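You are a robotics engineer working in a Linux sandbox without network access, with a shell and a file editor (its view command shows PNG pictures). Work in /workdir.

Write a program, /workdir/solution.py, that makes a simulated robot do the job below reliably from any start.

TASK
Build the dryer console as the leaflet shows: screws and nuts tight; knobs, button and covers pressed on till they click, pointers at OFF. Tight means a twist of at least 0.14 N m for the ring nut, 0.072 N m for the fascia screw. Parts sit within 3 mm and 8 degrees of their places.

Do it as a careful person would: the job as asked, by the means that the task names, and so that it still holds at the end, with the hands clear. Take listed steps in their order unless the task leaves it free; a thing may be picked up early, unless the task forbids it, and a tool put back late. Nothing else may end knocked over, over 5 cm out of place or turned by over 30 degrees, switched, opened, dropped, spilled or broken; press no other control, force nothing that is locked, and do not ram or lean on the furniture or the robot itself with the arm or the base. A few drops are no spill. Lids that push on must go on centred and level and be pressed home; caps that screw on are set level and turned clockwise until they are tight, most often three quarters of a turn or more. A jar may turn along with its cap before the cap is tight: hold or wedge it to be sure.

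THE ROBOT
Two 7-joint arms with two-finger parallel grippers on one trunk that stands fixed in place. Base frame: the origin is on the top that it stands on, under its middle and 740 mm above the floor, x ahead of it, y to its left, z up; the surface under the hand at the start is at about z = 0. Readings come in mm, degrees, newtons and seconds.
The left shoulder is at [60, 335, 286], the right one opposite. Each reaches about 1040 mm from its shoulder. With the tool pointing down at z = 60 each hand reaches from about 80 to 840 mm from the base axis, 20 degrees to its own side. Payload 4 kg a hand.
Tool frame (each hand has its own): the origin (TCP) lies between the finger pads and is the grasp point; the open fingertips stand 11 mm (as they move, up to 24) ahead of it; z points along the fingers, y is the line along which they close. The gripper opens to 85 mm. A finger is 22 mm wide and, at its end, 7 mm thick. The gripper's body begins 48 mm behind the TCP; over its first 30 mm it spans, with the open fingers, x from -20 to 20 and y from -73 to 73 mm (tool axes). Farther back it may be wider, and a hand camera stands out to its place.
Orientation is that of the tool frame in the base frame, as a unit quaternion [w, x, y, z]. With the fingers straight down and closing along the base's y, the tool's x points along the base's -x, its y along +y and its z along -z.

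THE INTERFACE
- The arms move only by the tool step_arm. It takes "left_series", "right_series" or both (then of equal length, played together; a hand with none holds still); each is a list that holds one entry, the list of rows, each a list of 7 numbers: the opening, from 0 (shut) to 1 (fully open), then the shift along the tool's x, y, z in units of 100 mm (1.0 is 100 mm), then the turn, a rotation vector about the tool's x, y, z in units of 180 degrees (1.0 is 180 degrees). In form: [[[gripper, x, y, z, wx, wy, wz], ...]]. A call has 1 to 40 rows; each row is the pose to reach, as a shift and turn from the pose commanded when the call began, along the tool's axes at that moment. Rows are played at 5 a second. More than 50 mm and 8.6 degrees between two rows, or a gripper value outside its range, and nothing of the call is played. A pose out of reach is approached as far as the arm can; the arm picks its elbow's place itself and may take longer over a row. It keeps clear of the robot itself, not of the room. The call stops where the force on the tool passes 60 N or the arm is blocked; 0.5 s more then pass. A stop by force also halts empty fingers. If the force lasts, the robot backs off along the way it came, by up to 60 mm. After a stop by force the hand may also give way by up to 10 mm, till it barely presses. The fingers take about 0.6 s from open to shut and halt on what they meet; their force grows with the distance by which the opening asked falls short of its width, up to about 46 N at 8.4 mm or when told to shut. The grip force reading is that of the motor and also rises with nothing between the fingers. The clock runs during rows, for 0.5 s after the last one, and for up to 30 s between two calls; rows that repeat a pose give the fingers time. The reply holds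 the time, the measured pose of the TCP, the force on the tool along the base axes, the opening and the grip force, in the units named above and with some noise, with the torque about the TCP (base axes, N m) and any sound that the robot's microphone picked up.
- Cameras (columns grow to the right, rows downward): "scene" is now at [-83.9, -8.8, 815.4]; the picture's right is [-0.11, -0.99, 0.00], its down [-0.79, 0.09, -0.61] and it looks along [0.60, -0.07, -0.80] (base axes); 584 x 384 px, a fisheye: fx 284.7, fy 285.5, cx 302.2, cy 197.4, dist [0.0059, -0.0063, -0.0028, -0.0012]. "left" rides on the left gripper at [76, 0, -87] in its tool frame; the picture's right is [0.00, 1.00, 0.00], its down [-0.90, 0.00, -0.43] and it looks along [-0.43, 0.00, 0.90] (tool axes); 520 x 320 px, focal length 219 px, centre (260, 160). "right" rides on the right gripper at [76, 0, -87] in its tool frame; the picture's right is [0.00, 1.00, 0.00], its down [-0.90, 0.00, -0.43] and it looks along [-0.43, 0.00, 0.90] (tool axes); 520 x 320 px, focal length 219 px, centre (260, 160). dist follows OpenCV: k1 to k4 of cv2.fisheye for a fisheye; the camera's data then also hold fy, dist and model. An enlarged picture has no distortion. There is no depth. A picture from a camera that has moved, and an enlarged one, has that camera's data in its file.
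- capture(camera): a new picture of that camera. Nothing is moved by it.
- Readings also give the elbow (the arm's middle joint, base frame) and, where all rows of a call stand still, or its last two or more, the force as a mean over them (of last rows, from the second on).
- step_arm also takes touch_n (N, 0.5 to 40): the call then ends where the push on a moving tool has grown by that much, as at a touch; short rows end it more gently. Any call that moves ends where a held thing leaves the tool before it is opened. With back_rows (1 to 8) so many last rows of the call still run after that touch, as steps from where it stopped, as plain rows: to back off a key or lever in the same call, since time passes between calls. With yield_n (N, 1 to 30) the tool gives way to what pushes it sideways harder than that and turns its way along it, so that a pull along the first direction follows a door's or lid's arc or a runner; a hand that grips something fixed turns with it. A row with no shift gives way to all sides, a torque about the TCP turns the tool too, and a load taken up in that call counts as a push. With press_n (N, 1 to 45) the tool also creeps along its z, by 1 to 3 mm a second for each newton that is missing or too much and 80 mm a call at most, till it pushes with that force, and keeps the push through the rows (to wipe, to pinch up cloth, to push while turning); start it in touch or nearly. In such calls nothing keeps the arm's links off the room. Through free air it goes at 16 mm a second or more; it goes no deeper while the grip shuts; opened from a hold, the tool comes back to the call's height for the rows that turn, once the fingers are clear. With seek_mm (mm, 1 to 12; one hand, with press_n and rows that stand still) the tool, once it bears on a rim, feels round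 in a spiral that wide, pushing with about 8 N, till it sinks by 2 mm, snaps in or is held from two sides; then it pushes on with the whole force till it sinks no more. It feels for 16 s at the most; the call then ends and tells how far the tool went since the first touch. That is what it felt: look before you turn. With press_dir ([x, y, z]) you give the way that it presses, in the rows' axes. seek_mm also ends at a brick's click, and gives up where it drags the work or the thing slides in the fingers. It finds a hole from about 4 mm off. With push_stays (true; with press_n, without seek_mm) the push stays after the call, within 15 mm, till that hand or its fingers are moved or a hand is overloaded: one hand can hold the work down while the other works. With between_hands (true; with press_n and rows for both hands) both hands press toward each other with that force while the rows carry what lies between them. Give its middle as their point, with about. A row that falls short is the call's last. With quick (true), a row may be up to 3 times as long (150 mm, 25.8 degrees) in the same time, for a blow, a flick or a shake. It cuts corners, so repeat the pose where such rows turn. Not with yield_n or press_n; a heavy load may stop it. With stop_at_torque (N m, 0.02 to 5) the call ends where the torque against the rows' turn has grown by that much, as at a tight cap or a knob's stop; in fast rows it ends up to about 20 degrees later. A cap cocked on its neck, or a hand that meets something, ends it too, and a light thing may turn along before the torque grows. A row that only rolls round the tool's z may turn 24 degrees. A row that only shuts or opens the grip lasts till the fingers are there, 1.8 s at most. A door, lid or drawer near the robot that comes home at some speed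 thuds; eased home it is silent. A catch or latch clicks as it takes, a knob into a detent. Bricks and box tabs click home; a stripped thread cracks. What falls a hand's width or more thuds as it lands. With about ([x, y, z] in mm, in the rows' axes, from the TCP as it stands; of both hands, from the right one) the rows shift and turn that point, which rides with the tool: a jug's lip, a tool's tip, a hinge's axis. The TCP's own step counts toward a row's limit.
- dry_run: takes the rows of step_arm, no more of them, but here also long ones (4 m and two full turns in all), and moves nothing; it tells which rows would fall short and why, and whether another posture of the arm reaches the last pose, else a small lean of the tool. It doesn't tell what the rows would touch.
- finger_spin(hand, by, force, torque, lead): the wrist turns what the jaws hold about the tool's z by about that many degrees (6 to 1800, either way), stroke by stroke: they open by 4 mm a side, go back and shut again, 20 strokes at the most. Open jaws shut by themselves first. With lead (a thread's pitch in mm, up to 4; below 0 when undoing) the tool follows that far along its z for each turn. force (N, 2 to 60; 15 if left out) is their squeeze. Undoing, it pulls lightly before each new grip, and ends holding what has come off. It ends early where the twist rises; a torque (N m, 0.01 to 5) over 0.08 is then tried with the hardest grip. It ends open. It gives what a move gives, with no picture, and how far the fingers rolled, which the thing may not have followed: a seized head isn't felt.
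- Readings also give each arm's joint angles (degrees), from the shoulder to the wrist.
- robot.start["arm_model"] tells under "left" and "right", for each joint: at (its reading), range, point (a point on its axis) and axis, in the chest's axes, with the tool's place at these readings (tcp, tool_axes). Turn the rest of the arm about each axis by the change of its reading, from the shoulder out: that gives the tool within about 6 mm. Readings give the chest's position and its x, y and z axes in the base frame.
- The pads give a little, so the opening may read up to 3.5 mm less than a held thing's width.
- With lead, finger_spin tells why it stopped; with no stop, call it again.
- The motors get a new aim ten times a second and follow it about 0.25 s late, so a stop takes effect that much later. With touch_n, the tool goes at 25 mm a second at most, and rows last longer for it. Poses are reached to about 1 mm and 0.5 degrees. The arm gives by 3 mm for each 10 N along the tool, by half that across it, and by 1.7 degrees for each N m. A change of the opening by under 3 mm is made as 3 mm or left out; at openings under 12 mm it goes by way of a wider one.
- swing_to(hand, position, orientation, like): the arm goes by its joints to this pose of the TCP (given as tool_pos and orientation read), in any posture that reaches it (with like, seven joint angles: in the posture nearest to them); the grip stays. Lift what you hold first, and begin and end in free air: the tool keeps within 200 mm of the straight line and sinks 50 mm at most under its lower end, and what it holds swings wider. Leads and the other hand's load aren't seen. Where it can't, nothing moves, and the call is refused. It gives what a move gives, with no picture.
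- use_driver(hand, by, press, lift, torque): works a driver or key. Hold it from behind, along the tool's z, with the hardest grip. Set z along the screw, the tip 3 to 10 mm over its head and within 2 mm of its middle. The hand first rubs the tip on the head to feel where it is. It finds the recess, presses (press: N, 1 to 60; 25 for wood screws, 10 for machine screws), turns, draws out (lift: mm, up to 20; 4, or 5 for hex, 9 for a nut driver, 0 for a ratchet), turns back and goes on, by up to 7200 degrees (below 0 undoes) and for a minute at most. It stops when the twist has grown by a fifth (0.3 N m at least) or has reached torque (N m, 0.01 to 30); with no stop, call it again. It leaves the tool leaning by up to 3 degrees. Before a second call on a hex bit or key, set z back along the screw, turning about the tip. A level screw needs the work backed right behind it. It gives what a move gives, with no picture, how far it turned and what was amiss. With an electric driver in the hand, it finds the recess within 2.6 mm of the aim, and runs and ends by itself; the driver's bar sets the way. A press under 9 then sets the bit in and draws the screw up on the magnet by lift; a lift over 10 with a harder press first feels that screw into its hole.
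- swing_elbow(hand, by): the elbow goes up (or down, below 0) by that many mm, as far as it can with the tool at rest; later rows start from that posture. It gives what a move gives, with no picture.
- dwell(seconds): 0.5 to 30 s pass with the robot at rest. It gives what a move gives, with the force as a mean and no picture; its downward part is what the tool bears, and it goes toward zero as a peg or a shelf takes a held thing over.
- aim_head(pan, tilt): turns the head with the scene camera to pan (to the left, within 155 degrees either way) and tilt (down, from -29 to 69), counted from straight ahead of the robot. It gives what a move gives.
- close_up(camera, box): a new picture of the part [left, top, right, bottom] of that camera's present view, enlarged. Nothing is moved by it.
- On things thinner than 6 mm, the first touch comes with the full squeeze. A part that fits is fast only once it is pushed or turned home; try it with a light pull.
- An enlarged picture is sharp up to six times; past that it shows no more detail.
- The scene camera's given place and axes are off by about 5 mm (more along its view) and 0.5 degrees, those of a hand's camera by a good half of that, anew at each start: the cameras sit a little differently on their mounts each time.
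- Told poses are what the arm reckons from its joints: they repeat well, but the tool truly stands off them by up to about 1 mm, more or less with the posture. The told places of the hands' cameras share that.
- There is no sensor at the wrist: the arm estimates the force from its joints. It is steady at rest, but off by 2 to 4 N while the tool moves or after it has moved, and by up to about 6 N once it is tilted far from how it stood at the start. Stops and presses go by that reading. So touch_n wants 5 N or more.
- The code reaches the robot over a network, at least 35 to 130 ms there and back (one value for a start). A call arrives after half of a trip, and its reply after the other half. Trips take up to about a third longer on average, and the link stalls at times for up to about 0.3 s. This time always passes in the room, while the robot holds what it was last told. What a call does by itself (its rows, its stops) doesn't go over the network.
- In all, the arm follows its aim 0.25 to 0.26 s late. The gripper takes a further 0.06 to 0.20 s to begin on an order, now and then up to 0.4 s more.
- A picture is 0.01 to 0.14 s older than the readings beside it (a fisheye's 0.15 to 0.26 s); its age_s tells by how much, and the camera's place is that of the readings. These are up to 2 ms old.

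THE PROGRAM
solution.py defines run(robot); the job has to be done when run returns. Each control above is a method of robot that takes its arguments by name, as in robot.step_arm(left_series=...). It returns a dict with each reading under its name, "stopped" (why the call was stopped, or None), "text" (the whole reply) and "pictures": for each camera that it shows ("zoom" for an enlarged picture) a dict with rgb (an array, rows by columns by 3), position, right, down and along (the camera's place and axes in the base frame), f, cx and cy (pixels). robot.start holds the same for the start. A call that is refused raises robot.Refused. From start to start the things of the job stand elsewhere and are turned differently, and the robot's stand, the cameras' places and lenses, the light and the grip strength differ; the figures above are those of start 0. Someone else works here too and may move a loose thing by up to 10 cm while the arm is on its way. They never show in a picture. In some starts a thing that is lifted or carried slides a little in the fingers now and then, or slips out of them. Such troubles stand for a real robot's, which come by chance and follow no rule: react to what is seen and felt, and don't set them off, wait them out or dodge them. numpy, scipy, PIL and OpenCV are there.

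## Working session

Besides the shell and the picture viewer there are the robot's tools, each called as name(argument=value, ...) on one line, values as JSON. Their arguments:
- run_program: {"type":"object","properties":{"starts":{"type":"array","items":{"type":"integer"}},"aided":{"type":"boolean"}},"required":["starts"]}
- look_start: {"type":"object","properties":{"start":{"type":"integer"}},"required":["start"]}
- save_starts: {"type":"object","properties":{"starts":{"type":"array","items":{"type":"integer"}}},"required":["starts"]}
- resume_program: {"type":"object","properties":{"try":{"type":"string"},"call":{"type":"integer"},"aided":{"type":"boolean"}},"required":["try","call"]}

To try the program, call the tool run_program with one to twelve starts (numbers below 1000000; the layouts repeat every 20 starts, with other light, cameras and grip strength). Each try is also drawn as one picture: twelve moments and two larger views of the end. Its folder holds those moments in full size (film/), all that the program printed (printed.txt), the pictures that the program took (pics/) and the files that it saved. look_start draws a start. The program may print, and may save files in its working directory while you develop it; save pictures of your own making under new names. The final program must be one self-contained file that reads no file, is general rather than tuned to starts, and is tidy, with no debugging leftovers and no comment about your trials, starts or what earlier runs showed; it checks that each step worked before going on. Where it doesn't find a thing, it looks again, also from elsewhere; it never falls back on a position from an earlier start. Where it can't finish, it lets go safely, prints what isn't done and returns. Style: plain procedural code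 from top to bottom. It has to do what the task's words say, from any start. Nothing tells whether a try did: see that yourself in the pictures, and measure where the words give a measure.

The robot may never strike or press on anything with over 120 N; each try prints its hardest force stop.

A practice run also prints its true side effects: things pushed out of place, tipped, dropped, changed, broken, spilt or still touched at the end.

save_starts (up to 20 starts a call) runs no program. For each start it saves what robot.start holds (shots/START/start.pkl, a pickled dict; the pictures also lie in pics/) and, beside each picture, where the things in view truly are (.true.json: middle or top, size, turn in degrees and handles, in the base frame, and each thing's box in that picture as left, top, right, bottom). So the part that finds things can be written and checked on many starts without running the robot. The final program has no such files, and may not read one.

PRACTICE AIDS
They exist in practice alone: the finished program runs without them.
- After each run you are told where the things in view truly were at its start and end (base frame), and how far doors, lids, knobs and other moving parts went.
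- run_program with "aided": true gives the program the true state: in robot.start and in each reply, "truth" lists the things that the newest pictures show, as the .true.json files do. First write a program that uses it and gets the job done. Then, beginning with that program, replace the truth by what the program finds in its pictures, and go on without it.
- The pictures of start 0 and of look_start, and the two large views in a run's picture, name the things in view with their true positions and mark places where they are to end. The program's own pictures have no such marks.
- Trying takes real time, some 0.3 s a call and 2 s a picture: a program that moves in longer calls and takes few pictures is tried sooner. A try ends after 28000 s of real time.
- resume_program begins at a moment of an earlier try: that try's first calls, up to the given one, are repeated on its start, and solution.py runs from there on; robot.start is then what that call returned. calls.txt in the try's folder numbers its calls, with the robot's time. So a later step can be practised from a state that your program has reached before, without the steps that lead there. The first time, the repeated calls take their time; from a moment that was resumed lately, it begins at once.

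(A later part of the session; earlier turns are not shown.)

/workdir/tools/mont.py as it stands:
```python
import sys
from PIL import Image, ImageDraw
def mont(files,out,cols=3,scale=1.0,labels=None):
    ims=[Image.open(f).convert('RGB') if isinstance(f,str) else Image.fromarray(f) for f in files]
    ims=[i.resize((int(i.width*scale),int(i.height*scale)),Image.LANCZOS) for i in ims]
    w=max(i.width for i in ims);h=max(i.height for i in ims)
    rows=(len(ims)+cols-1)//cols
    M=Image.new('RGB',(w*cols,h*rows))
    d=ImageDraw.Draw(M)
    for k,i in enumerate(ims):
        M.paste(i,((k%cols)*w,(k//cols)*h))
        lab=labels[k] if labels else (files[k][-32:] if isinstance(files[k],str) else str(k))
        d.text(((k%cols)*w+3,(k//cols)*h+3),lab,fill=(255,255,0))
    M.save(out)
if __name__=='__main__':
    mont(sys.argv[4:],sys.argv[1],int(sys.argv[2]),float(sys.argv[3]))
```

run_program(starts=[40,41,42,43,44,45,46,47,48,49,50,52])

```text
start 40: the program ran to its end; ended at 1197 s after 572 calls; force stops 1, the hardest at 70 N; side effects: none; picture: runs/038_start40/film.png
truly, at the start (base frame, mm): console housing middle [508.0, -134.0, 17.0], turned 99.0 degrees; timer switch middle [632.0, -508.0, 32.0], turned 96.0 degrees; heat switch middle [560.0, -515.0, 32.0], turned 96.0 degrees; signal switch middle [704.0, -500.0, 32.0], turned 96.0 degrees; buzzer middle [697.0, -415.0, 17.0], turned 96.0 degrees; time display middle [623.0, -423.0, 21.0], turned 96.0 degrees; start switch middle [554.0, -431.0, 26.0], turned 96.0 degrees; console fascia middle [673.0, -126.0, 19.0], turned 93.0 degrees; ring nut middle [628.0, 233.0, 8.0], turned 95.0 degrees; control knob middle [632.0, 177.0, 17.0], turned 95.0 degrees; ring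 nut middle [562.0, 228.0, 8.0], turned 95.0 degrees; control knob middle [566.0, 171.0, 17.0], turned 95.0 degrees; ring nut middle [496.0, 223.0, 8.0], turned 95.0 degrees; control knob middle [501.0, 166.0, 17.0], turned 95.0 degrees; start button middle [412.0, 203.0, 11.0], turned 38.0 degrees; fascia screw middle [304.0, 197.0, 4.0], turned -21.0 degrees
truly, at the end (base frame, mm): console housing middle [505.0, -130.0, 17.0], turned 98.0 degrees; time display middle [486.0, -23.0, 22.0], turned 98.0 degrees; console fascia middle [504.0, -129.0, 36.0], turned 98.0 degrees; ring nut middle [517.0, -211.0, 42.0], turned 70.0 degrees; control knob middle [527.0, -283.0, 53.0], turned 98.0 degrees; ring nut middle [506.0, -139.0, 42.0], turned 106.0 degrees; control knob middle [517.0, -211.0, 53.0], turned 97.0 degrees; ring nut middle [527.0, -283.0, 42.0], turned 51.0 degrees; control knob middle [506.0, -139.0, 53.0], turned 99.0 degrees; start button middle [480.0, 36.0, 47.0], turned 60.0 degrees; end cover middle [536.0, -339.0, 37.0], turned 98.0 degrees; end cover middle [474.0, 80.0, 37.0], turned 98.0 degrees; knob tray middle [503.0, 226.0, 9.0], turned 95.0 degrees; console screwdriver middle [518.0, 286.0, 19.0], turned -175.0 degrees; teal towel middle [301.0, 429.0, 20.0], its own corners [[378.0, 454.0, 3.0], [284.0, 351.0, 4.0], [164.0, 438.0, 3.0], [354.0, 534.0, 5.0]], 31% lying open; fascia rest middle [673.0, -126.0, 8.0], turned 93.0 degrees
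The console is built.

start 41: the program ran to its end; ended at 1756 s after 1198 calls; force stops 0; side effects: none; picture: runs/038_start41/film.png
truly, at the start (base frame, mm): console housing middle [502.0, -161.0, 17.0], turned 89.0 degrees; timer switch middle [593.0, -564.0, 32.0], turned 90.0 degrees; heat switch middle [521.0, -564.0, 32.0], turned 90.0 degrees; signal switch middle [665.0, -564.0, 32.0], turned 90.0 degrees; buzzer middle [668.0, -479.0, 17.0], turned 90.0 degrees; time display middle [593.0, -479.0, 21.0], turned 90.0 degrees; start switch middle [524.0, -479.0, 26.0], turned 90.0 degrees; console fascia middle [640.0, -166.0, 19.0], turned 80.0 degrees; ring nut middle [685.0, 224.0, 8.0], turned 91.0 degrees; control knob middle [686.0, 167.0, 17.0], turned 91.0 degrees; ring nut middle [619.0, 223.0, 8.0], turned 91.0 degrees; control knob middle [620.0, 166.0, 17.0], turned 91.0 degrees; ring nut middle [553.0, 222.0, 8.0], turned 91.0 degrees; control knob middle [554.0, 165.0, 17.0], turned 91.0 degrees; start button middle [445.0, 158.0, 11.0], turned -141.0 degrees; fascia screw middle [322.0, 61.0, 4.0], turned -164.0 degrees
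truly, at the end (base frame, mm): console housing middle [502.0, -161.0, 17.0], turned 89.0 degrees; timer switch middle [498.0, -316.0, 33.0], turned 90.0 degrees; heat switch middle [499.0, -243.0, 33.0], turned 90.0 degrees; signal switch middle [500.0, -170.0, 33.0], turned 89.0 degrees; buzzer middle [503.0, -113.0, 18.0], turned 104.0 degrees; time display middle [501.0, -53.0, 22.0], turned 90.0 degrees; start switch middle [504.0, 7.0, 27.0], turned 90.0 degrees; console fascia middle [647.0, -177.0, 19.0], turned 77.0 degrees; control knob middle [686.0, 167.0, 17.0], turned 91.0 degrees; control knob middle [620.0, 166.0, 17.0], turned 91.0 degrees; ring nut middle [553.0, 222.0, 8.0], turned 91.0 degrees; control knob middle [554.0, 165.0, 17.0], turned 91.0 degrees; start button middle [445.0, 158.0, 11.0], turned -141.0 degrees; end cover middle [435.0, -561.0, 15.0], turned 90.0 degrees; end cover middle [370.0, -454.0, 11.0], turned 159.0 degrees; fascia rest middle [640.0, -166.0, 8.0], turned 80.0 degrees
fascia: it doesn't go into its place; trying again
fascia: it can't be lined up; trying again
fascia: it can't be lined up; trying again
fascia: it can't be lined up; trying again
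fascia: it can't be lined up; trying again
fascia: it can't be lined up; trying again
fascia: it can't be lined up; trying again
fascia: it can't be lined up; trying again
fascia: it can't be lined up; trying again
fascia: it can't be lined up; trying again
fascia: it can't be lined up; trying again
fascia: it can't be lined up; trying again
fascia: it can't be lined up; trying again
fascia: it can't be lined up; trying again
fascia: it can't be lined up; trying again
fascia: it can't be lined up; trying again
Stopped: the fascia can't be fitted. Not fitted: 1 fascia, 2 fascia screw, 3 ring nut, 1 start button, 3 control knob, 2 end cover.

start 42: the program ran to its end; ended at 1097 s after 518 calls; force stops 0; side effects: none; picture: runs/038_start42/film.png
truly, at the start (base frame, mm): console housing middle [460.0, -232.0, 17.0], turned 83.0 degrees; timer switch middle [586.0, -636.0, 32.0], turned 88.0 degrees; heat switch middle [514.0, -634.0, 32.0], turned 88.0 degrees; signal switch middle [658.0, -638.0, 32.0], turned 88.0 degrees; buzzer middle [664.0, -553.0, 17.0], turned 88.0 degrees; time display middle [589.0, -551.0, 21.0], turned 88.0 degrees; start switch middle [520.0, -549.0, 26.0], turned 88.0 degrees; console fascia middle [601.0, -232.0, 19.0], turned 88.0 degrees; ring nut middle [656.0, 127.0, 8.0], turned 92.0 degrees; control knob middle [658.0, 70.0, 17.0], turned 92.0 degrees; ring nut middle [590.0, 124.0, 8.0], turned 92.0 degrees; control knob middle [592.0, 67.0, 17.0], turned 92.0 degrees; ring nut middle [524.0, 122.0, 8.0], turned 92.0 degrees; control knob middle [526.0, 65.0, 17.0], turned 92.0 degrees; start button middle [442.0, 99.0, 11.0], turned -178.0 degrees; end cover middle [428.0, -628.0, 15.0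], turned 88.0 degrees
truly, at the end (base frame, mm): console housing middle [457.0, -229.0, 17.0], turned 82.0 degrees; time display middle [468.0, -122.0, 22.0], turned 82.0 degrees; console fascia middle [456.0, -228.0, 36.0], turned 82.0 degrees; ring nut middle [455.0, -238.0, 42.0], turned 104.0 degrees; control knob middle [435.0, -383.0, 53.0], turned 82.0 degrees; ring nut middle [446.0, -310.0, 42.0], turned 29.0 degrees; control knob middle [445.0, -310.0, 53.0], turned 81.0 degrees; ring nut middle [435.0, -383.0, 42.0], turned 35.0 degrees; control knob middle [456.0, -238.0, 53.0], turned 77.0 degrees; start button middle [480.0, -63.0, 47.0], turned -155.0 degrees; end cover middle [427.0, -439.0, 37.0], turned 82.0 degrees; end cover middle [486.0, -19.0, 37.0], turned 82.0 degrees; knob tray middle [531.0, 125.0, 9.0], turned 92.0 degrees; console screwdriver middle [549.0, 184.0, 19.0], turned -178.0 degrees; fascia rest middle [601.0, -232.0, 8.0], turned 88.0 degrees; teal towel middle [339.0, 338.0, 20.0], its own corners [[419.0, 356.0, 3.0], [315.0, 262.0, 4.0], [204.0, 361.0, 3.0], [402.0, 438.0, 5.0]], 31% lying open
The console is built.

start 43: the program ran to its end; ended at 1138 s after 521 calls; force stops 1, the hardest at 60 N; side effects: none; picture: runs/038_start43/film.png
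truly, at the start (base frame, mm): console housing middle [455.0, -302.0, 17.0], turned 88.0 degrees; timer switch middle [580.0, -703.0, 32.0], turned 89.0 degrees; heat switch middle [508.0, -702.0, 32.0], turned 89.0 degrees; signal switch middle [652.0, -704.0, 32.0], turned 89.0 degrees; buzzer middle [656.0, -619.0, 17.0], turned 89.0 degrees; time display middle [581.0, -618.0, 21.0], turned 89.0 degrees; start switch middle [512.0, -617.0, 26.0], turned 89.0 degrees; console fascia middle [589.0, -308.0, 19.0], turned 80.0 degrees; ring nut middle [682.0, 68.0, 8.0], turned 96.0 degrees; control knob middle [688.0, 12.0, 17.0], turned 96.0 degrees; ring nut middle [616.0, 61.0, 8.0], turned 96.0 degrees; control knob middle [622.0, 5.0, 17.0], turned 96.0 degrees; ring nut middle [551.0, 54.0, 8.0], turned 96.0 degrees; control knob middle [557.0, -2.0, 17.0], turned 96.0 degrees; start button middle [456.0, 45.0, 11.0], turned -177.0 degrees; fascia screw middle [424.0, 76.0, 8.0], turned -75.0 degrees
truly, at the end (base frame, mm): console housing middle [450.0, -305.0, 17.0], turned 87.0 degrees; heat switch middle [443.0, -387.0, 33.0], turned 86.0 degrees; signal switch middle [447.0, -314.0, 33.0], turned 86.0 degrees; time display middle [452.0, -197.0, 22.0], turned 87.0 degrees; console fascia middle [450.0, -304.0, 36.0], turned 87.0 degrees; ring nut middle [446.0, -387.0, 42.0], turned 59.0 degrees; control knob middle [446.0, -387.0, 53.0], turned 85.0 degrees; ring nut middle [450.0, -314.0, 42.0], turned 31.0 degrees; control knob middle [450.0, -314.0, 53.0], turned 86.0 degrees; start button middle [459.0, -138.0, 47.0], turned 134.0 degrees; end cover middle [461.0, -93.0, 37.0], turned 87.0 degrees; knob tray middle [557.0, 58.0, 9.0],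 turned 96.0 degrees; console screwdriver middle [571.0, 118.0, 19.0], turned -174.0 degrees; fascia rest middle [589.0, -308.0, 8.0], turned 80.0 degrees; dryer console leaflet middle [246.0, -297.0, 133.0], turned 84.0 degrees; teal towel middle [381.0, 276.0, 20.0], its own corners [[461.0, 290.0, 3.0], [353.0, 201.0, 4.0], [247.0, 305.0, 3.0], [449.0, 373.0, 5.0]], 31% lying open
control knob: it isn't where it was; trying again
end cover: the fingers didn't close on it; trying again
The console is built.

start 44: the program ran to its end; ended at 1119 s after 547 calls; force stops 0; side effects: none; picture: runs/038_start44/film.png
truly, at the start (base frame, mm): console housing middle [470.0, -258.0, 17.0], turned 80.0 degrees; timer switch middle [590.0, -651.0, 32.0], turned 90.0 degrees; heat switch middle [518.0, -651.0, 32.0], turned 90.0 degrees; signal switch middle [662.0, -651.0, 32.0], turned 90.0 degrees; buzzer middle [664.0, -566.0, 17.0], turned 90.0 degrees; time display middle [589.0, -566.0, 21.0], turned 90.0 degrees; start switch middle [520.0, -566.0, 26.0], turned 90.0 degrees; console fascia middle [671.0, -253.0, 19.0], turned 98.0 degrees; ring nut middle [671.0, 91.0, 8.0], turned 88.0 degrees; control knob middle [669.0, 34.0, 17.0], turned 88.0 degrees; ring nut middle [605.0, 93.0, 8.0], turned 88.0 degrees; control knob middle [603.0, 36.0, 17.0], turned 88.0 degrees; ring nut middle [539.0, 96.0, 8.0], turned 88.0 degrees; control knob middle [537.0, 39.0, 17.0], turned 88.0 degrees; start button middle [472.0, 59.0, 11.0], turned -81.0 degrees; end cover middle [432.0, -648.0, 15.0], turned 90.0 degrees
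truly, at the end (base frame, mm): console housing middle [467.0, -255.0, 17.0], turned 80.0 degrees; time display middle [482.0, -148.0, 22.0], turned 80.0 degrees; console fascia middle [466.0, -254.0, 36.0], turned 80.0 degrees; ring nut middle [465.0, -263.0, 42.0], turned 66.0 degrees; control knob middle [439.0, -407.0, 53.0], turned 80.0 degrees; ring nut middle [439.0, -407.0, 42.0], turned 26.0 degrees; control knob middle [452.0, -335.0, 53.0], turned 79.0 degrees; ring nut middle [452.0, -336.0, 42.0], turned 22.0 degrees; control knob middle [465.0, -263.0, 53.0], turned 79.0 degrees; start button middle [496.0, -90.0, 47.0], turned -136.0 degrees; fascia screw middle [429.0, -463.0, 35.0], turned -133.0 degrees; fascia screw middle [504.0, -46.0, 35.0], turned 119.0 degrees; end cover middle [504.0, -46.0, 37.0], turned 79.0 degrees; knob tray middle [546.0, 98.0, 9.0], turned 88.0 degrees; console screwdriver middle [568.0, 156.0, 19.0], turned 178.0 degrees; teal towel middle [371.0, 315.0, 20.0], its own corners [[450.0, 333.0, 3.0], [346.0, 240.0, 4.0], [236.0, 339.0, 3.0], [434.0, 415.0, 5.0]], 31% lying open
The console is built.

start 45: the program ran to its end; ended at 1438 s after 815 calls; force stops 2, the hardest at 63 N; side effects: none; picture: runs/038_start45/film.png
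truly, at the start (base frame, mm): console housing middle [530.0, -213.0, 17.0], turned 85.0 degrees; timer switch middle [563.0, -616.0, 32.0], turned 88.0 degrees; heat switch middle [491.0, -614.0, 32.0], turned 88.0 degrees; signal switch middle [635.0, -618.0, 32.0], turned 88.0 degrees; buzzer middle [641.0, -533.0, 17.0], turned 88.0 degrees; time display middle [566.0, -531.0, 21.0], turned 88.0 degrees; start switch middle [497.0, -529.0, 26.0], turned 88.0 degrees; console fascia middle [652.0, -243.0, 19.0], turned 81.0 degrees; ring nut middle [704.0, 146.0, 8.0], turned 90.0 degrees; control knob middle [704.0, 89.0, 17.0], turned 90.0 degrees; ring nut middle [638.0, 145.0, 8.0], turned 90.0 degrees; control knob middle [638.0, 88.0, 17.0], turned 90.0 degrees; ring nut middle [572.0, 145.0, 8.0], turned 90.0 degrees; control knob middle [572.0, 88.0, 17.0], turned 90.0 degrees; start button middle [488.0, 153.0, 11.0], turned 59.0 degrees; fascia screw middle [477.0, 83.0, 8.0], turned 0.0 degrees
truly, at the end (base frame, mm): console housing middle [525.0, -208.0, 17.0], turned 85.0 degrees; time display middle [531.0, -101.0, 22.0], turned 85.0 degrees; console fascia middle [524.0, -208.0, 36.0], turned 84.0 degrees; ring nut middle [524.0, -217.0, 42.0], turned 65.0 degrees; control knob middle [524.0, -217.0, 53.0], turned 83.0 degrees; ring nut middle [517.0, -290.0, 42.0], turned 78.0 degrees; control knob middle [510.0, -363.0, 53.0], turned 86.0 degrees; ring nut middle [510.0, -363.0, 42.0], turned 35.0 degrees; control knob middle [517.0, -290.0, 53.0], turned 85.0 degrees; start button middle [541.0, -41.0, 47.0], turned 83.0 degrees; fascia screw middle [505.0, -420.0, 34.0], turned -123.0 degrees; end cover middle [544.0, 3.0, 37.0],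 turned 84.0 degrees; knob tray middle [579.0, 148.0, 9.0], turned 90.0 degrees; console screwdriver middle [598.0, 206.0, 19.0], turned -180.0 degrees; teal towel middle [399.0, 363.0, 20.0], its own corners [[480.0, 375.0, 3.0], [369.0, 289.0, 4.0], [266.0, 396.0, 3.0], [469.0, 458.0, 5.0]], 31% lying open; fascia rest middle [652.0, -243.0, 8.0], turned 81.0 degrees
end cover: it hasn't clicked on; trying again
end cover: it hasn't clicked on; trying again
end cover: it hasn't clicked on; trying again
end cover: it can't be lined up; trying again
end cover: it hasn't clicked on; trying again
end cover: it can't be lined up; trying again
end cover: it can't be lined up; trying again
The console is built.

start 46: the program ran to its end; ended at 672 s after 677 calls; force stops 0; side effects: none; picture: runs/038_start46/film.png
truly, at the start (base frame, mm): console housing middle [503.0, -254.0, 17.0], turned 92.0 degrees; timer switch middle [599.0, -660.0, 32.0], turned 91.0 degrees; heat switch middle [527.0, -661.0, 32.0], turned 91.0 degrees; signal switch middle [671.0, -659.0, 32.0], turned 91.0 degrees; buzzer middle [673.0, -574.0, 17.0], turned 91.0 degrees; time display middle [598.0, -575.0, 21.0], turned 91.0 degrees; start switch middle [529.0, -575.0, 26.0], turned 91.0 degrees; console fascia middle [660.0, -247.0, 19.0], turned 97.0 degrees; ring nut middle [636.0, 119.0, 8.0], turned 89.0 degrees; control knob middle [635.0, 63.0, 17.0], turned 89.0 degrees; ring nut middle [570.0, 121.0, 8.0], turned 89.0 degrees; control knob middle [569.0, 64.0, 17.0], turned 89.0 degrees; ring nut middle [504.0, 122.0, 8.0], turned 89.0 degrees; control knob middle [503.0, 65.0, 17.0], turned 89.0 degrees; start button middle [440.0, 69.0, 11.0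], turned 89.0 degrees; fascia screw middle [415.0, -43.0, 4.0], turned -37.0 degrees
truly, at the end (base frame, mm): console housing middle [502.0, -253.0, 17.0], turned 92.0 degrees; timer switch middle [505.0, -408.0, 33.0], turned 93.0 degrees; heat switch middle [503.0, -335.0, 33.0], turned 92.0 degrees; time display middle [495.0, -145.0, 22.0], turned 92.0 degrees; start switch middle [496.0, -85.0, 27.0], turned 92.0 degrees; console fascia middle [502.0, -254.0, 36.0], turned 92.0 degrees; control knob middle [635.0, 63.0, 17.0], turned 89.0 degrees; ring nut middle [570.0, 121.0, 8.0], turned 89.0 degrees; control knob middle [569.0, 64.0, 17.0], turned 89.0 degrees; ring nut middle [504.0, 122.0, 8.0], turned 89.0 degrees; control knob middle [503.0, 65.0, 17.0], turned 89.0 degrees; start button middle [440.0, 69.0, 11.0], turned 89.0 degrees; fascia screw middle [511.0, -465.0, 35.0], turned -128.0 degrees; end cover middle [441.0, -658.0, 15.0], turned 91.0 degrees; fascia screw middle [496.0, -122.0, 41.0], turned 144.0 degrees; end cover middle [409.0, -525.0, 13.0], turned 17.0 degrees
fascia screw: it isn't where it was; trying again
Stopped: no fascia screw is to be seen. Not fitted: 1 fascia screw, 3 ring nut, 1 start button, 3 control knob, 2 end cover.

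start 47: the program ran to its end; ended at 1169 s after 524 calls; force stops 0; side effects: none; picture: runs/038_start47/film.png
truly, at the start (base frame, mm): console housing middle [466.0, -126.0, 17.0], turned 87.0 degrees; timer switch middle [596.0, -512.0, 32.0], turned 93.0 degrees; heat switch middle [524.0, -516.0, 32.0], turned 93.0 degrees; signal switch middle [668.0, -508.0, 32.0], turned 93.0 degrees; buzzer middle [666.0, -423.0, 17.0], turned 93.0 degrees; time display middle [591.0, -427.0, 21.0], turned 93.0 degrees; start switch middle [522.0, -431.0, 26.0], turned 93.0 degrees; console fascia middle [613.0, -123.0, 19.0], turned 96.0 degrees; ring nut middle [640.0, 249.0, 8.0], turned 89.0 degrees; control knob middle [639.0, 192.0, 17.0], turned 89.0 degrees; ring nut middle [574.0, 251.0, 8.0], turned 89.0 degrees; control knob middle [573.0, 194.0, 17.0], turned 89.0 degrees; ring nut middle [508.0, 252.0, 8.0], turned 89.0 degrees; control knob middle [507.0, 195.0, 17.0], turned 89.0 degrees; start button middle [434.0, 259.0, 11.0], turned 94.0 degrees; fascia screw middle [436.0, 204.0, 8.0], turned -132.0 degrees
truly, at the end (base frame, mm): console housing middle [465.0, -127.0, 17.0], turned 87.0 degrees; time display middle [468.0, -19.0, 22.0], turned 87.0 degrees; console fascia middle [464.0, -126.0, 36.0], turned 87.0 degrees; ring nut middle [460.0, -208.0, 42.0], turned 95.0 degrees; control knob middle [460.0, -208.0, 53.0], turned 87.0 degrees; ring nut middle [464.0, -136.0, 42.0], turned 101.0 degrees; control knob middle [455.0, -281.0, 53.0], turned 86.0 degrees; ring nut middle [455.0, -281.0, 42.0], turned 46.0 degrees; control knob middle [464.0, -136.0, 53.0], turned 87.0 degrees; start button middle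 [475.0, 41.0, 47.0], turned 103.0 degrees; fascia screw middle [477.0, 85.0, 35.0], turned 31.0 degrees; end cover middle [477.0, 85.0, 37.0], turned 86.0 degrees; knob tray middle [515.0, 255.0, 9.0], turned 89.0 degrees; console screwdriver middle [536.0, 313.0, 19.0], turned 179.0 degrees; fascia rest middle [613.0, -123.0, 8.0], turned 96.0 degrees; teal towel middle [313.0, 446.0, 20.0], its own corners [[391.0, 468.0, 3.0], [292.0, 369.0, 4.0], [176.0, 463.0, 3.0], [371.0, 549.0, 5.0]], 31% lying open
The console is built.

start 48: the program ran to its end; ended at 1114 s after 517 calls; force stops 0; side effects: none; picture: runs/038_start48/film.png
truly, at the start (base frame, mm): console housing middle [498.0, -133.0, 17.0], turned 91.0 degrees; timer switch middle [594.0, -521.0, 32.0], turned 93.0 degrees; heat switch middle [522.0, -524.0, 32.0], turned 93.0 degrees; signal switch middle [666.0, -518.0, 32.0], turned 93.0 degrees; buzzer middle [665.0, -433.0, 17.0], turned 93.0 degrees; time display middle [590.0, -436.0, 21.0], turned 93.0 degrees; start switch middle [521.0, -439.0, 26.0], turned 93.0 degrees; console fascia middle [644.0, -132.0, 19.0], turned 92.0 degrees; ring nut middle [617.0, 260.0, 8.0], turned 95.0 degrees; control knob middle [622.0, 203.0, 17.0], turned 95.0 degrees; ring nut middle [551.0, 255.0, 8.0], turned 95.0 degrees; control knob middle [556.0, 198.0, 17.0], turned 95.0 degrees; ring nut middle [485.0, 249.0, 8.0], turned 95.0 degrees; control knob middle [490.0, 192.0, 17.0], turned 95.0 degrees; start button middle [378.0, 166.0, 11.0], turned 108.0 degrees; fascia screw middle [383.0, 98.0, 4.0], turned 50.0 degrees
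truly, at the end (base frame, mm): console housing middle [497.0, -132.0, 17.0], turned 91.0 degrees; time display middle [492.0, -24.0, 22.0], turned 91.0 degrees; console fascia middle [496.0, -131.0, 36.0], turned 91.0 degrees; ring nut middle [497.0, -141.0, 42.0], turned 89.0 degrees; control knob middle [499.0, -214.0, 53.0], turned 96.0 degrees; ring nut middle [498.0, -214.0, 42.0], turned 103.0 degrees; control knob middle [500.0, -287.0, 53.0], turned 90.0 degrees; ring nut middle [499.0, -287.0, 42.0], turned 30.0 degrees; control knob middle [497.0, -141.0, 53.0], turned 93.0 degrees; start button middle [495.0, 36.0, 47.0], turned 4.0 degrees; fascia screw middle [494.0, 80.0, 35.0], turned 95.0 degrees; end cover middle [501.0, -344.0, 37.0], turned 90.0 degrees; end cover middle [494.0, 80.0, 37.0], turned -90.0 degrees; knob tray middle [492.0, 253.0, 9.0], turned 95.0 degrees; console screwdriver middle [508.0, 313.0, 19.0], turned -175.0 degrees; teal towel middle [321.0, 440.0, 20.0], its own corners [[399.0, 461.0, 3.0], [299.0, 363.0, 4.0], [184.0, 458.0, 3.0], [379.0, 543.0, 5.0]], 31% lying open
The console is built.

start 49: the program ran to its end; ended at 1077 s after 519 calls; force stops 0; side effects: none; picture: runs/038_start49/film.png
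truly, at the start (base frame, mm): console housing middle [464.0, -285.0, 17.0], turned 93.0 degrees; timer switch middle [598.0, -672.0, 32.0], turned 92.0 degrees; heat switch middle [526.0, -674.0, 32.0], turned 92.0 degrees; signal switch middle [670.0, -670.0, 32.0], turned 92.0 degrees; buzzer middle [670.0, -585.0, 17.0], turned 92.0 degrees; time display middle [595.0, -588.0, 21.0], turned 92.0 degrees; start switch middle [526.0, -589.0, 26.0], turned 92.0 degrees; console fascia middle [631.0, -241.0, 19.0], turned 96.0 degrees; ring nut middle [650.0, 96.0, 8.0], turned 92.0 degrees; control knob middle [652.0, 39.0, 17.0], turned 92.0 degrees; ring nut middle [584.0, 93.0, 8.0], turned 92.0 degrees; control knob middle [586.0, 36.0, 17.0], turned 92.0 degrees; ring nut middle [518.0, 91.0, 8.0], turned 92.0 degrees; control knob middle [520.0, 34.0, 17.0], turned 92.0 degrees; start button middle [404.0, 18.0, 11.0], turned 97.0 degrees; fascia screw middle [259.0, -34.0, 4.0], turned -76.0 degrees
truly, at the end (base frame, mm): console housing middle [461.0, -286.0, 17.0], turned 92.0 degrees; time display middle [453.0, -178.0, 22.0], turned 92.0 degrees; console fascia middle [460.0, -285.0, 36.0], turned 92.0 degrees; ring nut middle [467.0, -441.0, 42.0], turned 106.0 degrees; control knob middle [464.0, -368.0, 53.0], turned 93.0 degrees; ring nut middle [464.0, -368.0, 42.0], turned 39.0 degrees; control knob middle [467.0, -441.0, 53.0], turned 92.0 degrees; ring nut middle [461.0, -295.0, 42.0], turned 26.0 degrees; control knob middle [461.0, -295.0, 53.0], turned 92.0 degrees; start button middle [454.0, -118.0, 47.0], turned -7.0 degrees; fascia screw middle [452.0, -74.0, 35.0], turned 60.0 degrees; end cover middle [452.0, -74.0, 37.0],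 turned 92.0 degrees; knob tray middle [525.0, 95.0, 9.0], turned 92.0 degrees; fascia rest middle [631.0, -241.0, 8.0], turned 96.0 degrees; console screwdriver middle [543.0, 153.0, 19.0], turned -178.0 degrees; teal towel middle [341.0, 295.0, 20.0], its own corners [[420.0, 314.0, 3.0], [317.0, 219.0, 4.0], [205.0, 317.0, 3.0], [403.0, 396.0, 5.0]], 31% lying open
The console is built.

start 50: the program ran to its end; ended at 1173 s after 559 calls; force stops 0; side effects: none; picture: runs/038_start50/film.png
truly, at the start (base frame, mm): console housing middle [468.0, -112.0, 17.0], turned 97.0 degrees; timer switch middle [636.0, -495.0, 32.0], turned 95.0 degrees; heat switch middle [564.0, -502.0, 32.0], turned 95.0 degrees; signal switch middle [707.0, -488.0, 32.0], turned 95.0 degrees; buzzer middle [702.0, -403.0, 17.0], turned 95.0 degrees; time display middle [628.0, -410.0, 21.0], turned 95.0 degrees; start switch middle [559.0, -417.0, 26.0], turned 95.0 degrees; console fascia middle [663.0, -100.0, 19.0], turned 86.0 degrees; ring nut middle [636.0, 259.0, 8.0], turned 95.0 degrees; control knob middle [641.0, 202.0, 17.0], turned 95.0 degrees; ring nut middle [571.0, 253.0, 8.0], turned 95.0 degrees; control knob middle [575.0, 196.0, 17.0], turned 95.0 degrees; ring nut middle [505.0, 248.0, 8.0], turned 95.0 degrees; control knob middle [510.0, 191.0, 17.0], turned 95.0 degrees; start button middle [395.0, 227.0, 11.0], turned 106.0 degrees; end cover middle [478.0, -507.0, 15.0], turned 95.0 degrees
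truly, at the end (base frame, mm): console housing middle [466.0, -112.0, 17.0], turned 96.0 degrees; time display middle [451.0, -5.0, 22.0], turned 96.0 degrees; console fascia middle [466.0, -111.0, 36.0], turned 96.0 degrees; ring nut middle [467.0, -121.0, 42.0], turned 93.0 degrees; control knob middle [475.0, -194.0, 53.0], turned 98.0 degrees; ring nut middle [475.0, -194.0, 42.0], turned 92.0 degrees; control knob middle [483.0, -267.0, 53.0], turned 95.0 degrees; ring nut middle [482.0, -266.0, 42.0], turned 60.0 degrees; control knob middle [467.0, -121.0, 53.0], turned 97.0 degrees; start button middle [449.0, 55.0, 47.0], turned 127.0 degrees; end cover middle [444.0, 98.0, 37.0], turned 97.0 degrees; end cover middle [489.0, -323.0, 37.0], turned 96.0 degrees; knob tray middle [511.0, 252.0, 9.0], turned 95.0 degrees; console screwdriver middle [526.0, 311.0, 19.0], turned -175.0 degrees; teal towel middle [318.0, 450.0, 20.0], its own corners [[395.0, 475.0, 3.0], [300.0, 373.0, 4.0], [181.0, 462.0, 3.0], [372.0, 555.0, 5.0]], 31% lying open; dryer console leaflet middle [255.0, -119.0, 133.0], turned 105.0 degrees
The console is built.

start 52: the program ran to its end; ended at 664 s after 694 calls; force stops 0; side effects: none; picture: runs/038_start52/film.png
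truly, at the start (base frame, mm): console housing middle [536.0, -218.0, 17.0], turned 100.0 degrees; timer switch middle [653.0, -593.0, 32.0], turned 96.0 degrees; heat switch middle [581.0, -601.0, 32.0], turned 96.0 degrees; signal switch middle [724.0, -585.0, 32.0], turned 96.0 degrees; buzzer middle [718.0, -501.0, 17.0], turned 96.0 degrees; time display middle [643.0, -509.0, 21.0], turned 96.0 degrees; start switch middle [575.0, -517.0, 26.0], turned 96.0 degrees; console fascia middle [671.0, -200.0, 19.0], turned 98.0 degrees; ring nut middle [656.0, 154.0, 8.0], turned 99.0 degrees; control knob middle [665.0, 97.0, 17.0], turned 99.0 degrees; ring nut middle [591.0, 143.0, 8.0], turned 99.0 degrees; control knob middle [600.0, 87.0, 17.0], turned 99.0 degrees; ring nut middle [526.0, 133.0, 8.0], turned 99.0 degrees; control knob middle [535.0, 76.0, 17.0], turned 99.0 degrees; start button middle [435.0, 55.0, 11.0], turned 147.0 degrees; end cover middle [495.0, -608.0, 15.0], turned 96.0 degrees
truly, at the end (base frame, mm): console housing middle [535.0, -217.0, 17.0], turned 100.0 degrees; timer switch middle [558.0, -370.0, 33.0], turned 100.0 degrees; time display middle [515.0, -111.0, 22.0], turned 100.0 degrees; start switch middle [507.0, -51.0, 27.0], turned 99.0 degrees; console fascia middle [535.0, -216.0, 36.0], turned 100.0 degrees; control knob middle [665.0, 97.0, 17.0], turned 99.0 degrees; ring nut middle [591.0, 143.0, 8.0], turned 99.0 degrees; control knob middle [600.0, 87.0, 17.0], turned 99.0 degrees; ring nut middle [526.0, 133.0, 8.0], turned 99.0 degrees; control knob middle [535.0, 76.0, 17.0], turned 99.0 degrees; start button middle [435.0, 55.0, 11.0], turned 147.0 degrees; fascia screw middle [571.0, -426.0, 35.0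], turned -123.0 degrees; end cover middle [495.0, -608.0, 15.0], turned 96.0 degrees; fascia screw middle [514.0, -87.0, 41.0], turned 31.0 degrees; end cover middle [453.0, -477.0, 13.0], turned 25.0 degrees; switch tray middle [598.0, -554.0, 6.0], turned 96.0 degrees
fascia screw: it isn't where it was; trying again
Stopped: no fascia screw is to be seen. Not fitted: 1 fascia screw, 3 ring nut, 1 start button, 3 control knob, 2 end cover.
```

```bash
cd /workdir; for s in 46 52; do n=$(grep -n MISHAP runs/038_start$s/log.txt | head -1 | cut -d: -f1); sed -n "$((n-22)),$((n+3))p" runs/038_start$s/log.txt | grep -v SURVEY | sed -E 's/ rt=[0-9]+//; s/ j \[.*\] / /' | cut -c1-170; echo; done
```

```text
   speck v040 [266. -28.   4.] q=0.78 [272.2 -23.3   1.7  23.8 -73.3  30.5]
   plan right w 16.8 lean 0 hand [273. -23.  25. 216.   0.  -0.] target [137.   0.  40.   0. -76.   0.] 0.1s
200 t=360.0 take<bring step_arm r 1  [273.5, -23.4, 43.8] F [2.1, 1.4, 0.5] w 18.4 0.1 
201 t=362.1 feel_down<take step_arm r 1 {'touch_n': 7} [272.9, -22.2, 24.5] F [1.2, 1.0, 1.2] w 14.5 0.6 STOP stopped in row 1 (right hand): the force on the tool changed
202 t=363.2 take<bring step_arm r 1  [273.4, -22.7, 24.5] F [-0.4, 0.7, 0.2] w 3.6 43.2 
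203 t=366.2 travel<line_up step_arm r 12  [496.5, -113.9, 87.8] F [-0.4, 0.5, 1.1] w 3.6 43.7 
   fit v041 fascia screw q=0.00 [ 496.1 -116.    65.2   60.   -58.1   77.3] d [-0.8 -0.  -0.2  0.  -0.2  0. ] 
   fit v041 fascia screw q=0.00 [ 496.  -115.2   66.3   60.2  -58.3   77.2] d [-0.  -0.  -1.3 -0.   0.   0. ] W
   fit v041 fascia screw q=0.00 [ 496.  -114.7   66.8   63.2  -61.2   75.5] d [ 0.3  0.  -1.9 -0.   4.  -0. ] W
   fit v041 housing q=0.41 [ 501.1 -252.6    0.1   -0.     0.    92.2] d [-0.1  0.5  0.   0.   0.  -0.2] 
   fit v041 housing q=0.88 [ 501.  -253.8    0.1   -0.     0.    92.1] d [-1.3  0.5  0.1 -0.   0.  -0.2] W
205 t=367.9 feel_down<line_up step_arm r 1 {'touch_n': 7} [494.8, -115.7, 68.7] F [1.5, -0.7, -0.3] w 3.6 43.6 
   fit v042 fascia screw q=0.00 [ 494.5 -117.8   46.3   60.1  -58.2   77.1] d [-0.8  0.  -0.1 -0.  -0.  -0. ] 
   fit v042 fascia screw q=0.00 [ 494.5 -117.    47.2   60.3  -58.4   77. ] d [-0.   0.  -1.1 -0.   0.3 -0. ] W
   fit v042 fascia screw q=0.00 [ 494.5 -117.6   46.5   60.7  -58.8   76.8] d [-0.6  0.  -0.4 -0.   0.7 -0. ] W
   fit v042 housing q=0.86 [ 501.  -253.3   -0.1   -0.     0.    92.1] d [ 0.6 -0.  -0.1  0.   0.  -0. ] 
207 t=369.0 lower<bring step_arm r 1  [496.5, -115.4, 64.9] F [1.4, -0.3, 0.3] w 3.6 44.1 
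208 t=370.2 feel_down<lower step_arm r 1 {'touch_n': 7} [496.6, -114.6, 62.3] F [1.4, -0.3, 1.8] w 3.6 43.4 STOP stopped in row 1 (right hand): the force on the tool chan
209 t=371.6 release<bring step_arm r 3  [496.7, -114.6, 62.5] F [1.2, 0.2, 2.1] w 12.1 0.1 
210 t=372.6 release<bring step_arm r 2  [496.0, -115.8, 107.7] F [2.9, 0.4, 0.6] w 12.1 0.2 
   fit v043 housing q=0.86 [ 501.2 -253.7    0.1    0.     0.1   92.2] d [-0.4  0.   0.1  0.   0.   0.1] 
   speck v043 [ 496. -125.   42.] q=0.31 [ 495.4 -115.6   39.7   58.9  -58.9   75.3]
!! MISHAP it isn't where it was
212 t=373.8 back_off<back_off step_arm r 1  [496.4, -115.0, 115.3] F [3.4, 1.4, -0.1] w 12.1 0.2 
213 t=378.0 travel<overview step_arm r 15  [455.7, -125.6, 309.7] F [2.2, 2.4, 0.1] w 85.2 0.0 
   fit v044 post q=0.27 [ 338.1 -616.     4.    -0.     0.    -0. ] d [ 6.1 -9.5  0.  -0.   0.  -0. ] W

166 t=224.8 travel<approach step_arm r 12  [390.8, 137.8, 68.5] F [0.2, 2.8, 1.4] w 10.8 0.0 
   speck v040 [386. 130.   4.] q=0.71 [390.8 136.9   5.7  35.6 -70.   45.6]
   plan right w 16.8 lean 0 hand [392. 138.  29. 234.   0.  -0.] target [137.   0.  40.   0. -76.   0.] 0.1s
168 t=226.5 take<bring step_arm r 1  [391.7, 137.4, 48.4] F [-0.5, 1.3, 1.0] w 16.8 0.1 
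169 t=227.9 feel_down<take step_arm r 1 {'touch_n': 7} [392.0, 137.8, 28.2] F [-0.9, 1.9, 4.4] w 16.8 0.1 
170 t=229.1 take<bring step_arm r 1  [393.2, 137.8, 28.2] F [-0.2, 2.6, 3.5] w 4.0 38.0 
171 t=231.5 travel<line_up step_arm r 9  [511.2, -81.2, 84.0] F [0.5, 2.7, 1.4] w 4.0 37.4 
   fit v041 fascia screw q=0.00 [512.  -86.2  62.1  64.2 -53.8  83.4] d [-2.4  0.  -0.5 -0.  -1.  -0. ] 
   fit v041 fascia screw q=0.06 [511.6 -83.7  65.7  64.5 -54.1  83.3] d [-0.   0.  -4.1 -0.  -0.6 -0. ] W
   fit v041 fascia screw q=0.07 [509.  -69.   48.8  70.8 -59.4  79.7] d [14.6 -0.  12.5  0.   7.   0. ] W
   fit v041 housing q=0.89 [ 535.2 -216.4   -0.9   -0.    -0.    99.7] d [ 1.3  0.6 -0.9 -0.   0.   0.1] 
173 t=232.9 feel_down<line_up step_arm r 1 {'touch_n': 7} [511.2, -79.3, 66.9] F [-1.4, 1.4, 1.1] w 4.0 37.4 
   fit v042 fascia screw q=0.00 [512.7 -85.4  44.9  64.  -54.5  83.7] d [-4.   0.  -0.7 -0.  -0.9 -0. ] 
   fit v042 fascia screw q=0.00 [512.1 -81.5  47.2  64.4 -54.9  83.5] d [-0.   0.  -2.9 -0.  -0.4  0. ] W
   fit v042 fascia screw q=0.00 [510.3 -70.6  39.   57.2 -48.7  87.1] d [11.5 -0.   5.6  0.  -9.2  0. ] W
   fit v042 housing q=0.80 [ 535.4 -217.    -1.1    0.     0.    99.6] d [-0.6 -0.4 -1.   0.  -0.  -0.1] 
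175 t=234.0 lower<bring step_arm r 1  [512.6, -79.5, 64.1] F [-0.1, 1.9, 0.0] w 4.0 37.2 
176 t=235.0 feel_down<lower step_arm r 1 {'touch_n': 7} [512.7, -79.3, 62.3] F [-0.6, 1.5, 0.4] w 4.0 38.0 STOP stopped in row 1 (right hand): the force on the tool chang
177 t=236.4 release<bring step_arm r 3  [512.2, -79.6, 62.5] F [-0.6, 2.1, -0.1] w 12.0 0.0 
178 t=237.3 release<bring step_arm r 2  [512.2, -79.4, 107.6] F [-0.4, 0.8, -0.8] w 12.0 0.2 
   fit v043 housing q=0.79 [ 536.  -217.7   -0.1    0.2    0.2   99.7] d [-0.9 -0.4 -0.   0.2 -0.   0.1] 
   speck v043 [514. -90.  41.] q=0.37 [513.7 -80.5  39.7  62.7 -56.4  80.2]
!! MISHAP it isn't where it was
180 t=238.5 back_off<back_off step_arm r 1  [511.7, -80.1, 114.2] F [-0.5, 0.8, -1.5] w 12.0 0.0 
181 t=243.0 travel<overview step_arm r 16  [474.6, -90.4, 310.4] F [0.0, 2.5, -0.8] w 85.2 0.0 
   fit v044 post q=0.28 [ 386.6 -575.1    4.     0.     0.    -0. ] d [  5.6 -10.3   0.    0.    0.   -0. ] W
```

```bash
cd /workdir; python3 tools/mont.py view/a.png 3 1 runs/038_start46/v04[013].jpg runs/038_start52/v04[013].jpg; for s in 46 52; do grep "speck" runs/038_start$s/log.txt | awk '{print}' | grep -E " (4[01]|38)\.\] q=0\.[3-9]" | cut -c1-110; echo; grep -B12 "^200 \|^168 " runs/038_start$s/log.txt | grep "plan\|speck" | cut -c1-150; echo; done
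```

```text
   speck v058 [ 519. -280.   41.] q=0.32 [ 524.3 -275.2   39.7  -58.9  -58.9  -75.3]
   speck v060 [ 518. -253.   41.] q=0.37 [ 524.7 -275.2   39.7  -55.   -61.1  -70.5]
   speck v061 [ 484. -254.   41.] q=0.33 [ 475.8 -254.    39.7   70.1  -51.    89.8]
   speck v069 [ 480. -146.   41.] q=0.33 [ 477.  -147.3   39.7  -55.   -61.1  -70.5]
   speck v072 [512. -91.  41.] q=0.41 [514.7 -97.5  39.7 -58.9 -58.9 -75.3]
   speck v073 [478. -92.  41.] q=0.41 [487.2 -77.9  39.7  88.2 -33.9 112.9]
   speck v077 [476. -38.  41.] q=0.35 [473.4 -29.   39.7   8.  -75.7  10.2]
   speck v211 [ 492. -470.   41.] q=0.41 [ 491.6 -476.7   39.7    0.   -76.     0. ]
   speck v214 [ 524. -415.   41.] q=0.37 [ 529.  -394.2   39.7   62.7  -56.4   80.2]
   speck v216 [ 523. -388.   41.] q=0.37 [ 528.8 -394.2   39.7   62.7  -56.4   80.2]
   speck v220 [ 521. -334.   41.] q=0.33 [ 526.5 -329.1   39.7   62.7  -56.4   80.2]
   speck v221 [ 487. -335.   41.] q=0.34 [ 480.  -342.9   39.7  -66.4  -53.8  -85. ]
   speck v224 [ 519. -280.   41.] q=0.41 [ 525.2 -275.2   39.7  -58.9  -58.9  -75.3]
   speck v226 [ 518. -253.   41.] q=0.43 [ 525.1 -275.2   39.7  -58.9  -58.9  -75.3]
   speck v250 [ 524. -415.   41.] q=0.37 [ 531.3 -410.7   39.7  -58.9  -58.9  -75.3]
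   speck v297 [512. -91.  41.] q=0.42 [514.9 -97.7  39.7 -55.  -61.1 -70.5]
   speck v298 [478. -92.  41.] q=0.34 [ 487.7  -94.    39.7  -84.7  -37.7 -108.4]
   speck v315 [ 518. -253.   41.] q=0.39 [ 524.9 -274.    39.7  -62.7  -56.4  -80.2]
   speck v322 [ 480. -146.   41.] q=0.40 [ 477.7 -147.    39.7  -58.9  -58.9  -75.3]
   speck v324 [ 479. -119.   41.] q=0.43 [ 495.6 -114.1   39.7   51.2  -63.2   65.5]
   speck v325 [512. -91.  41.] q=0.40 [515.  -96.8  39.7 -62.7 -56.4 -80.2]
   speck v326 [511. -64.  41.] q=0.31 [514.1 -71.5  39.7  66.4 -53.8  85. ]
   speck v351 [ 526. -469.   41.] q=0.53 [ 522.9 -463.5   39.7    4.   -75.9    5.1]
   speck v352 [ 492. -470.   41.] q=0.52 [ 502.2 -455.9   39.7   84.7  -37.7  108.4]
   speck v355 [ 524. -415.   41.] q=0.47 [ 510.5 -392.1   39.7   55.   -61.1   70.5]
   speck v356 [ 490. -416.   41.] q=0.36 [ 483.6 -415.9   39.7  -62.7  -56.4  -80.2]

   plan right w 16.8 lean 0 hand [273. -22.  25. 216.   0.  -0.] target [137.   0.  40.   0. -76.   0.] 0.1s
   speck v040 [266. -28.   4.] q=0.78 [272.2 -23.3   1.7  23.8 -73.3  30.5]
   plan right w 16.8 lean 0 hand [273. -23.  25. 216.   0.  -0.] target [137.   0.  40.   0. -76.   0.] 0.1s

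   speck v043 [514. -90.  41.] q=0.37 [513.7 -80.5  39.7  62.7 -56.4  80.2]
   speck v058 [ 557. -241.   41.] q=0.34 [ 563.7 -235.7   39.7  -43.5  -66.9  -55.6]
   speck v060 [ 553. -215.   41.] q=0.34 [ 563.  -235.4   39.7  -51.2  -63.2  -65.5]
   speck v061 [ 519. -221.   41.] q=0.34 [ 514.9 -236.5   39.7  -58.9  -58.9  -75.3]
   speck v069 [ 501. -114.   41.] q=0.33 [ 498.6 -115.5   39.7  -51.2  -63.2  -65.5]
   speck v070 [530. -82.  41.] q=0.32 [525.  -95.   39.7 -11.9 -75.3 -15.3]
   speck v071 [497. -88.  41.] q=0.32 [ 504.5  -95.8   39.7  -98.4  -20.9 -125.9]
   speck v072 [526. -55.  41.] q=0.40 [529.7 -60.7  39.7 -51.2 -63.2 -65.5]
   speck v073 [492. -61.  41.] q=0.39 [500.7 -43.1  39.7  81.1 -41.3 103.8]
   speck v076 [517.  -2.  41.] q=0.34 [ 517.7    7.1   39.7 -107.9   -5.7 -138. ]
   speck v222 [ 579. -374.   41.] q=0.33 [ 581.3 -352.6   39.7   66.4  -53.8   85. ]
   speck v223 [ 546. -380.   41.] q=0.36 [ 535.4 -365.1   39.7   73.8  -48.    94.5]
   speck v224 [ 575. -347.   41.] q=0.36 [ 581.3 -352.7   39.7   66.4  -53.8   85. ]
   speck v227 [ 537. -326.   41.] q=0.35 [ 547.7 -333.3   39.7  -47.3  -65.2  -60.6]
   speck v229 [ 532. -300.   41.] q=0.36 [ 526.7 -308.9   39.7  -58.9  -58.9  -75.3]
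   speck v235 [ 519. -220.   41.] q=0.33 [ 514.6 -237.2   39.7  -51.2  -63.2  -65.5]
   speck v252 [ 588. -427.   41.] q=0.34 [ 576.5 -416.3   39.7   43.5  -66.9   55.6]
   speck v306 [ 501. -113.   41.] q=0.30 [ 497.  -114.5   39.7  -51.2  -63.2  -65.5]
   speck v333 [ 519. -220.   41.] q=0.32 [ 512.  -221.3   39.7   77.5  -44.7   99.2]
   speck v341 [ 501. -113.   41.] q=0.41 [ 498.8 -114.5   39.7  -51.2  -63.2  -65.5]
   speck v371 [ 555. -433.   41.] q=0.37 [ 571.4 -416.6   39.7   51.2  -63.2   65.5]

   plan right w 10.8 lean 0 hand [391. 137.  25. 234.   0.  -0.] target [137.   0.  40.   0. -76.   0.] 0.1s
   speck v040 [386. 130.   4.] q=0.71 [390.8 136.9   5.7  35.6 -70.   45.6]
   plan right w 16.8 lean 0 hand [392. 138.  29. 234.   0.  -0.] target [137.   0.  40.   0. -76.   0.] 0.1s
```

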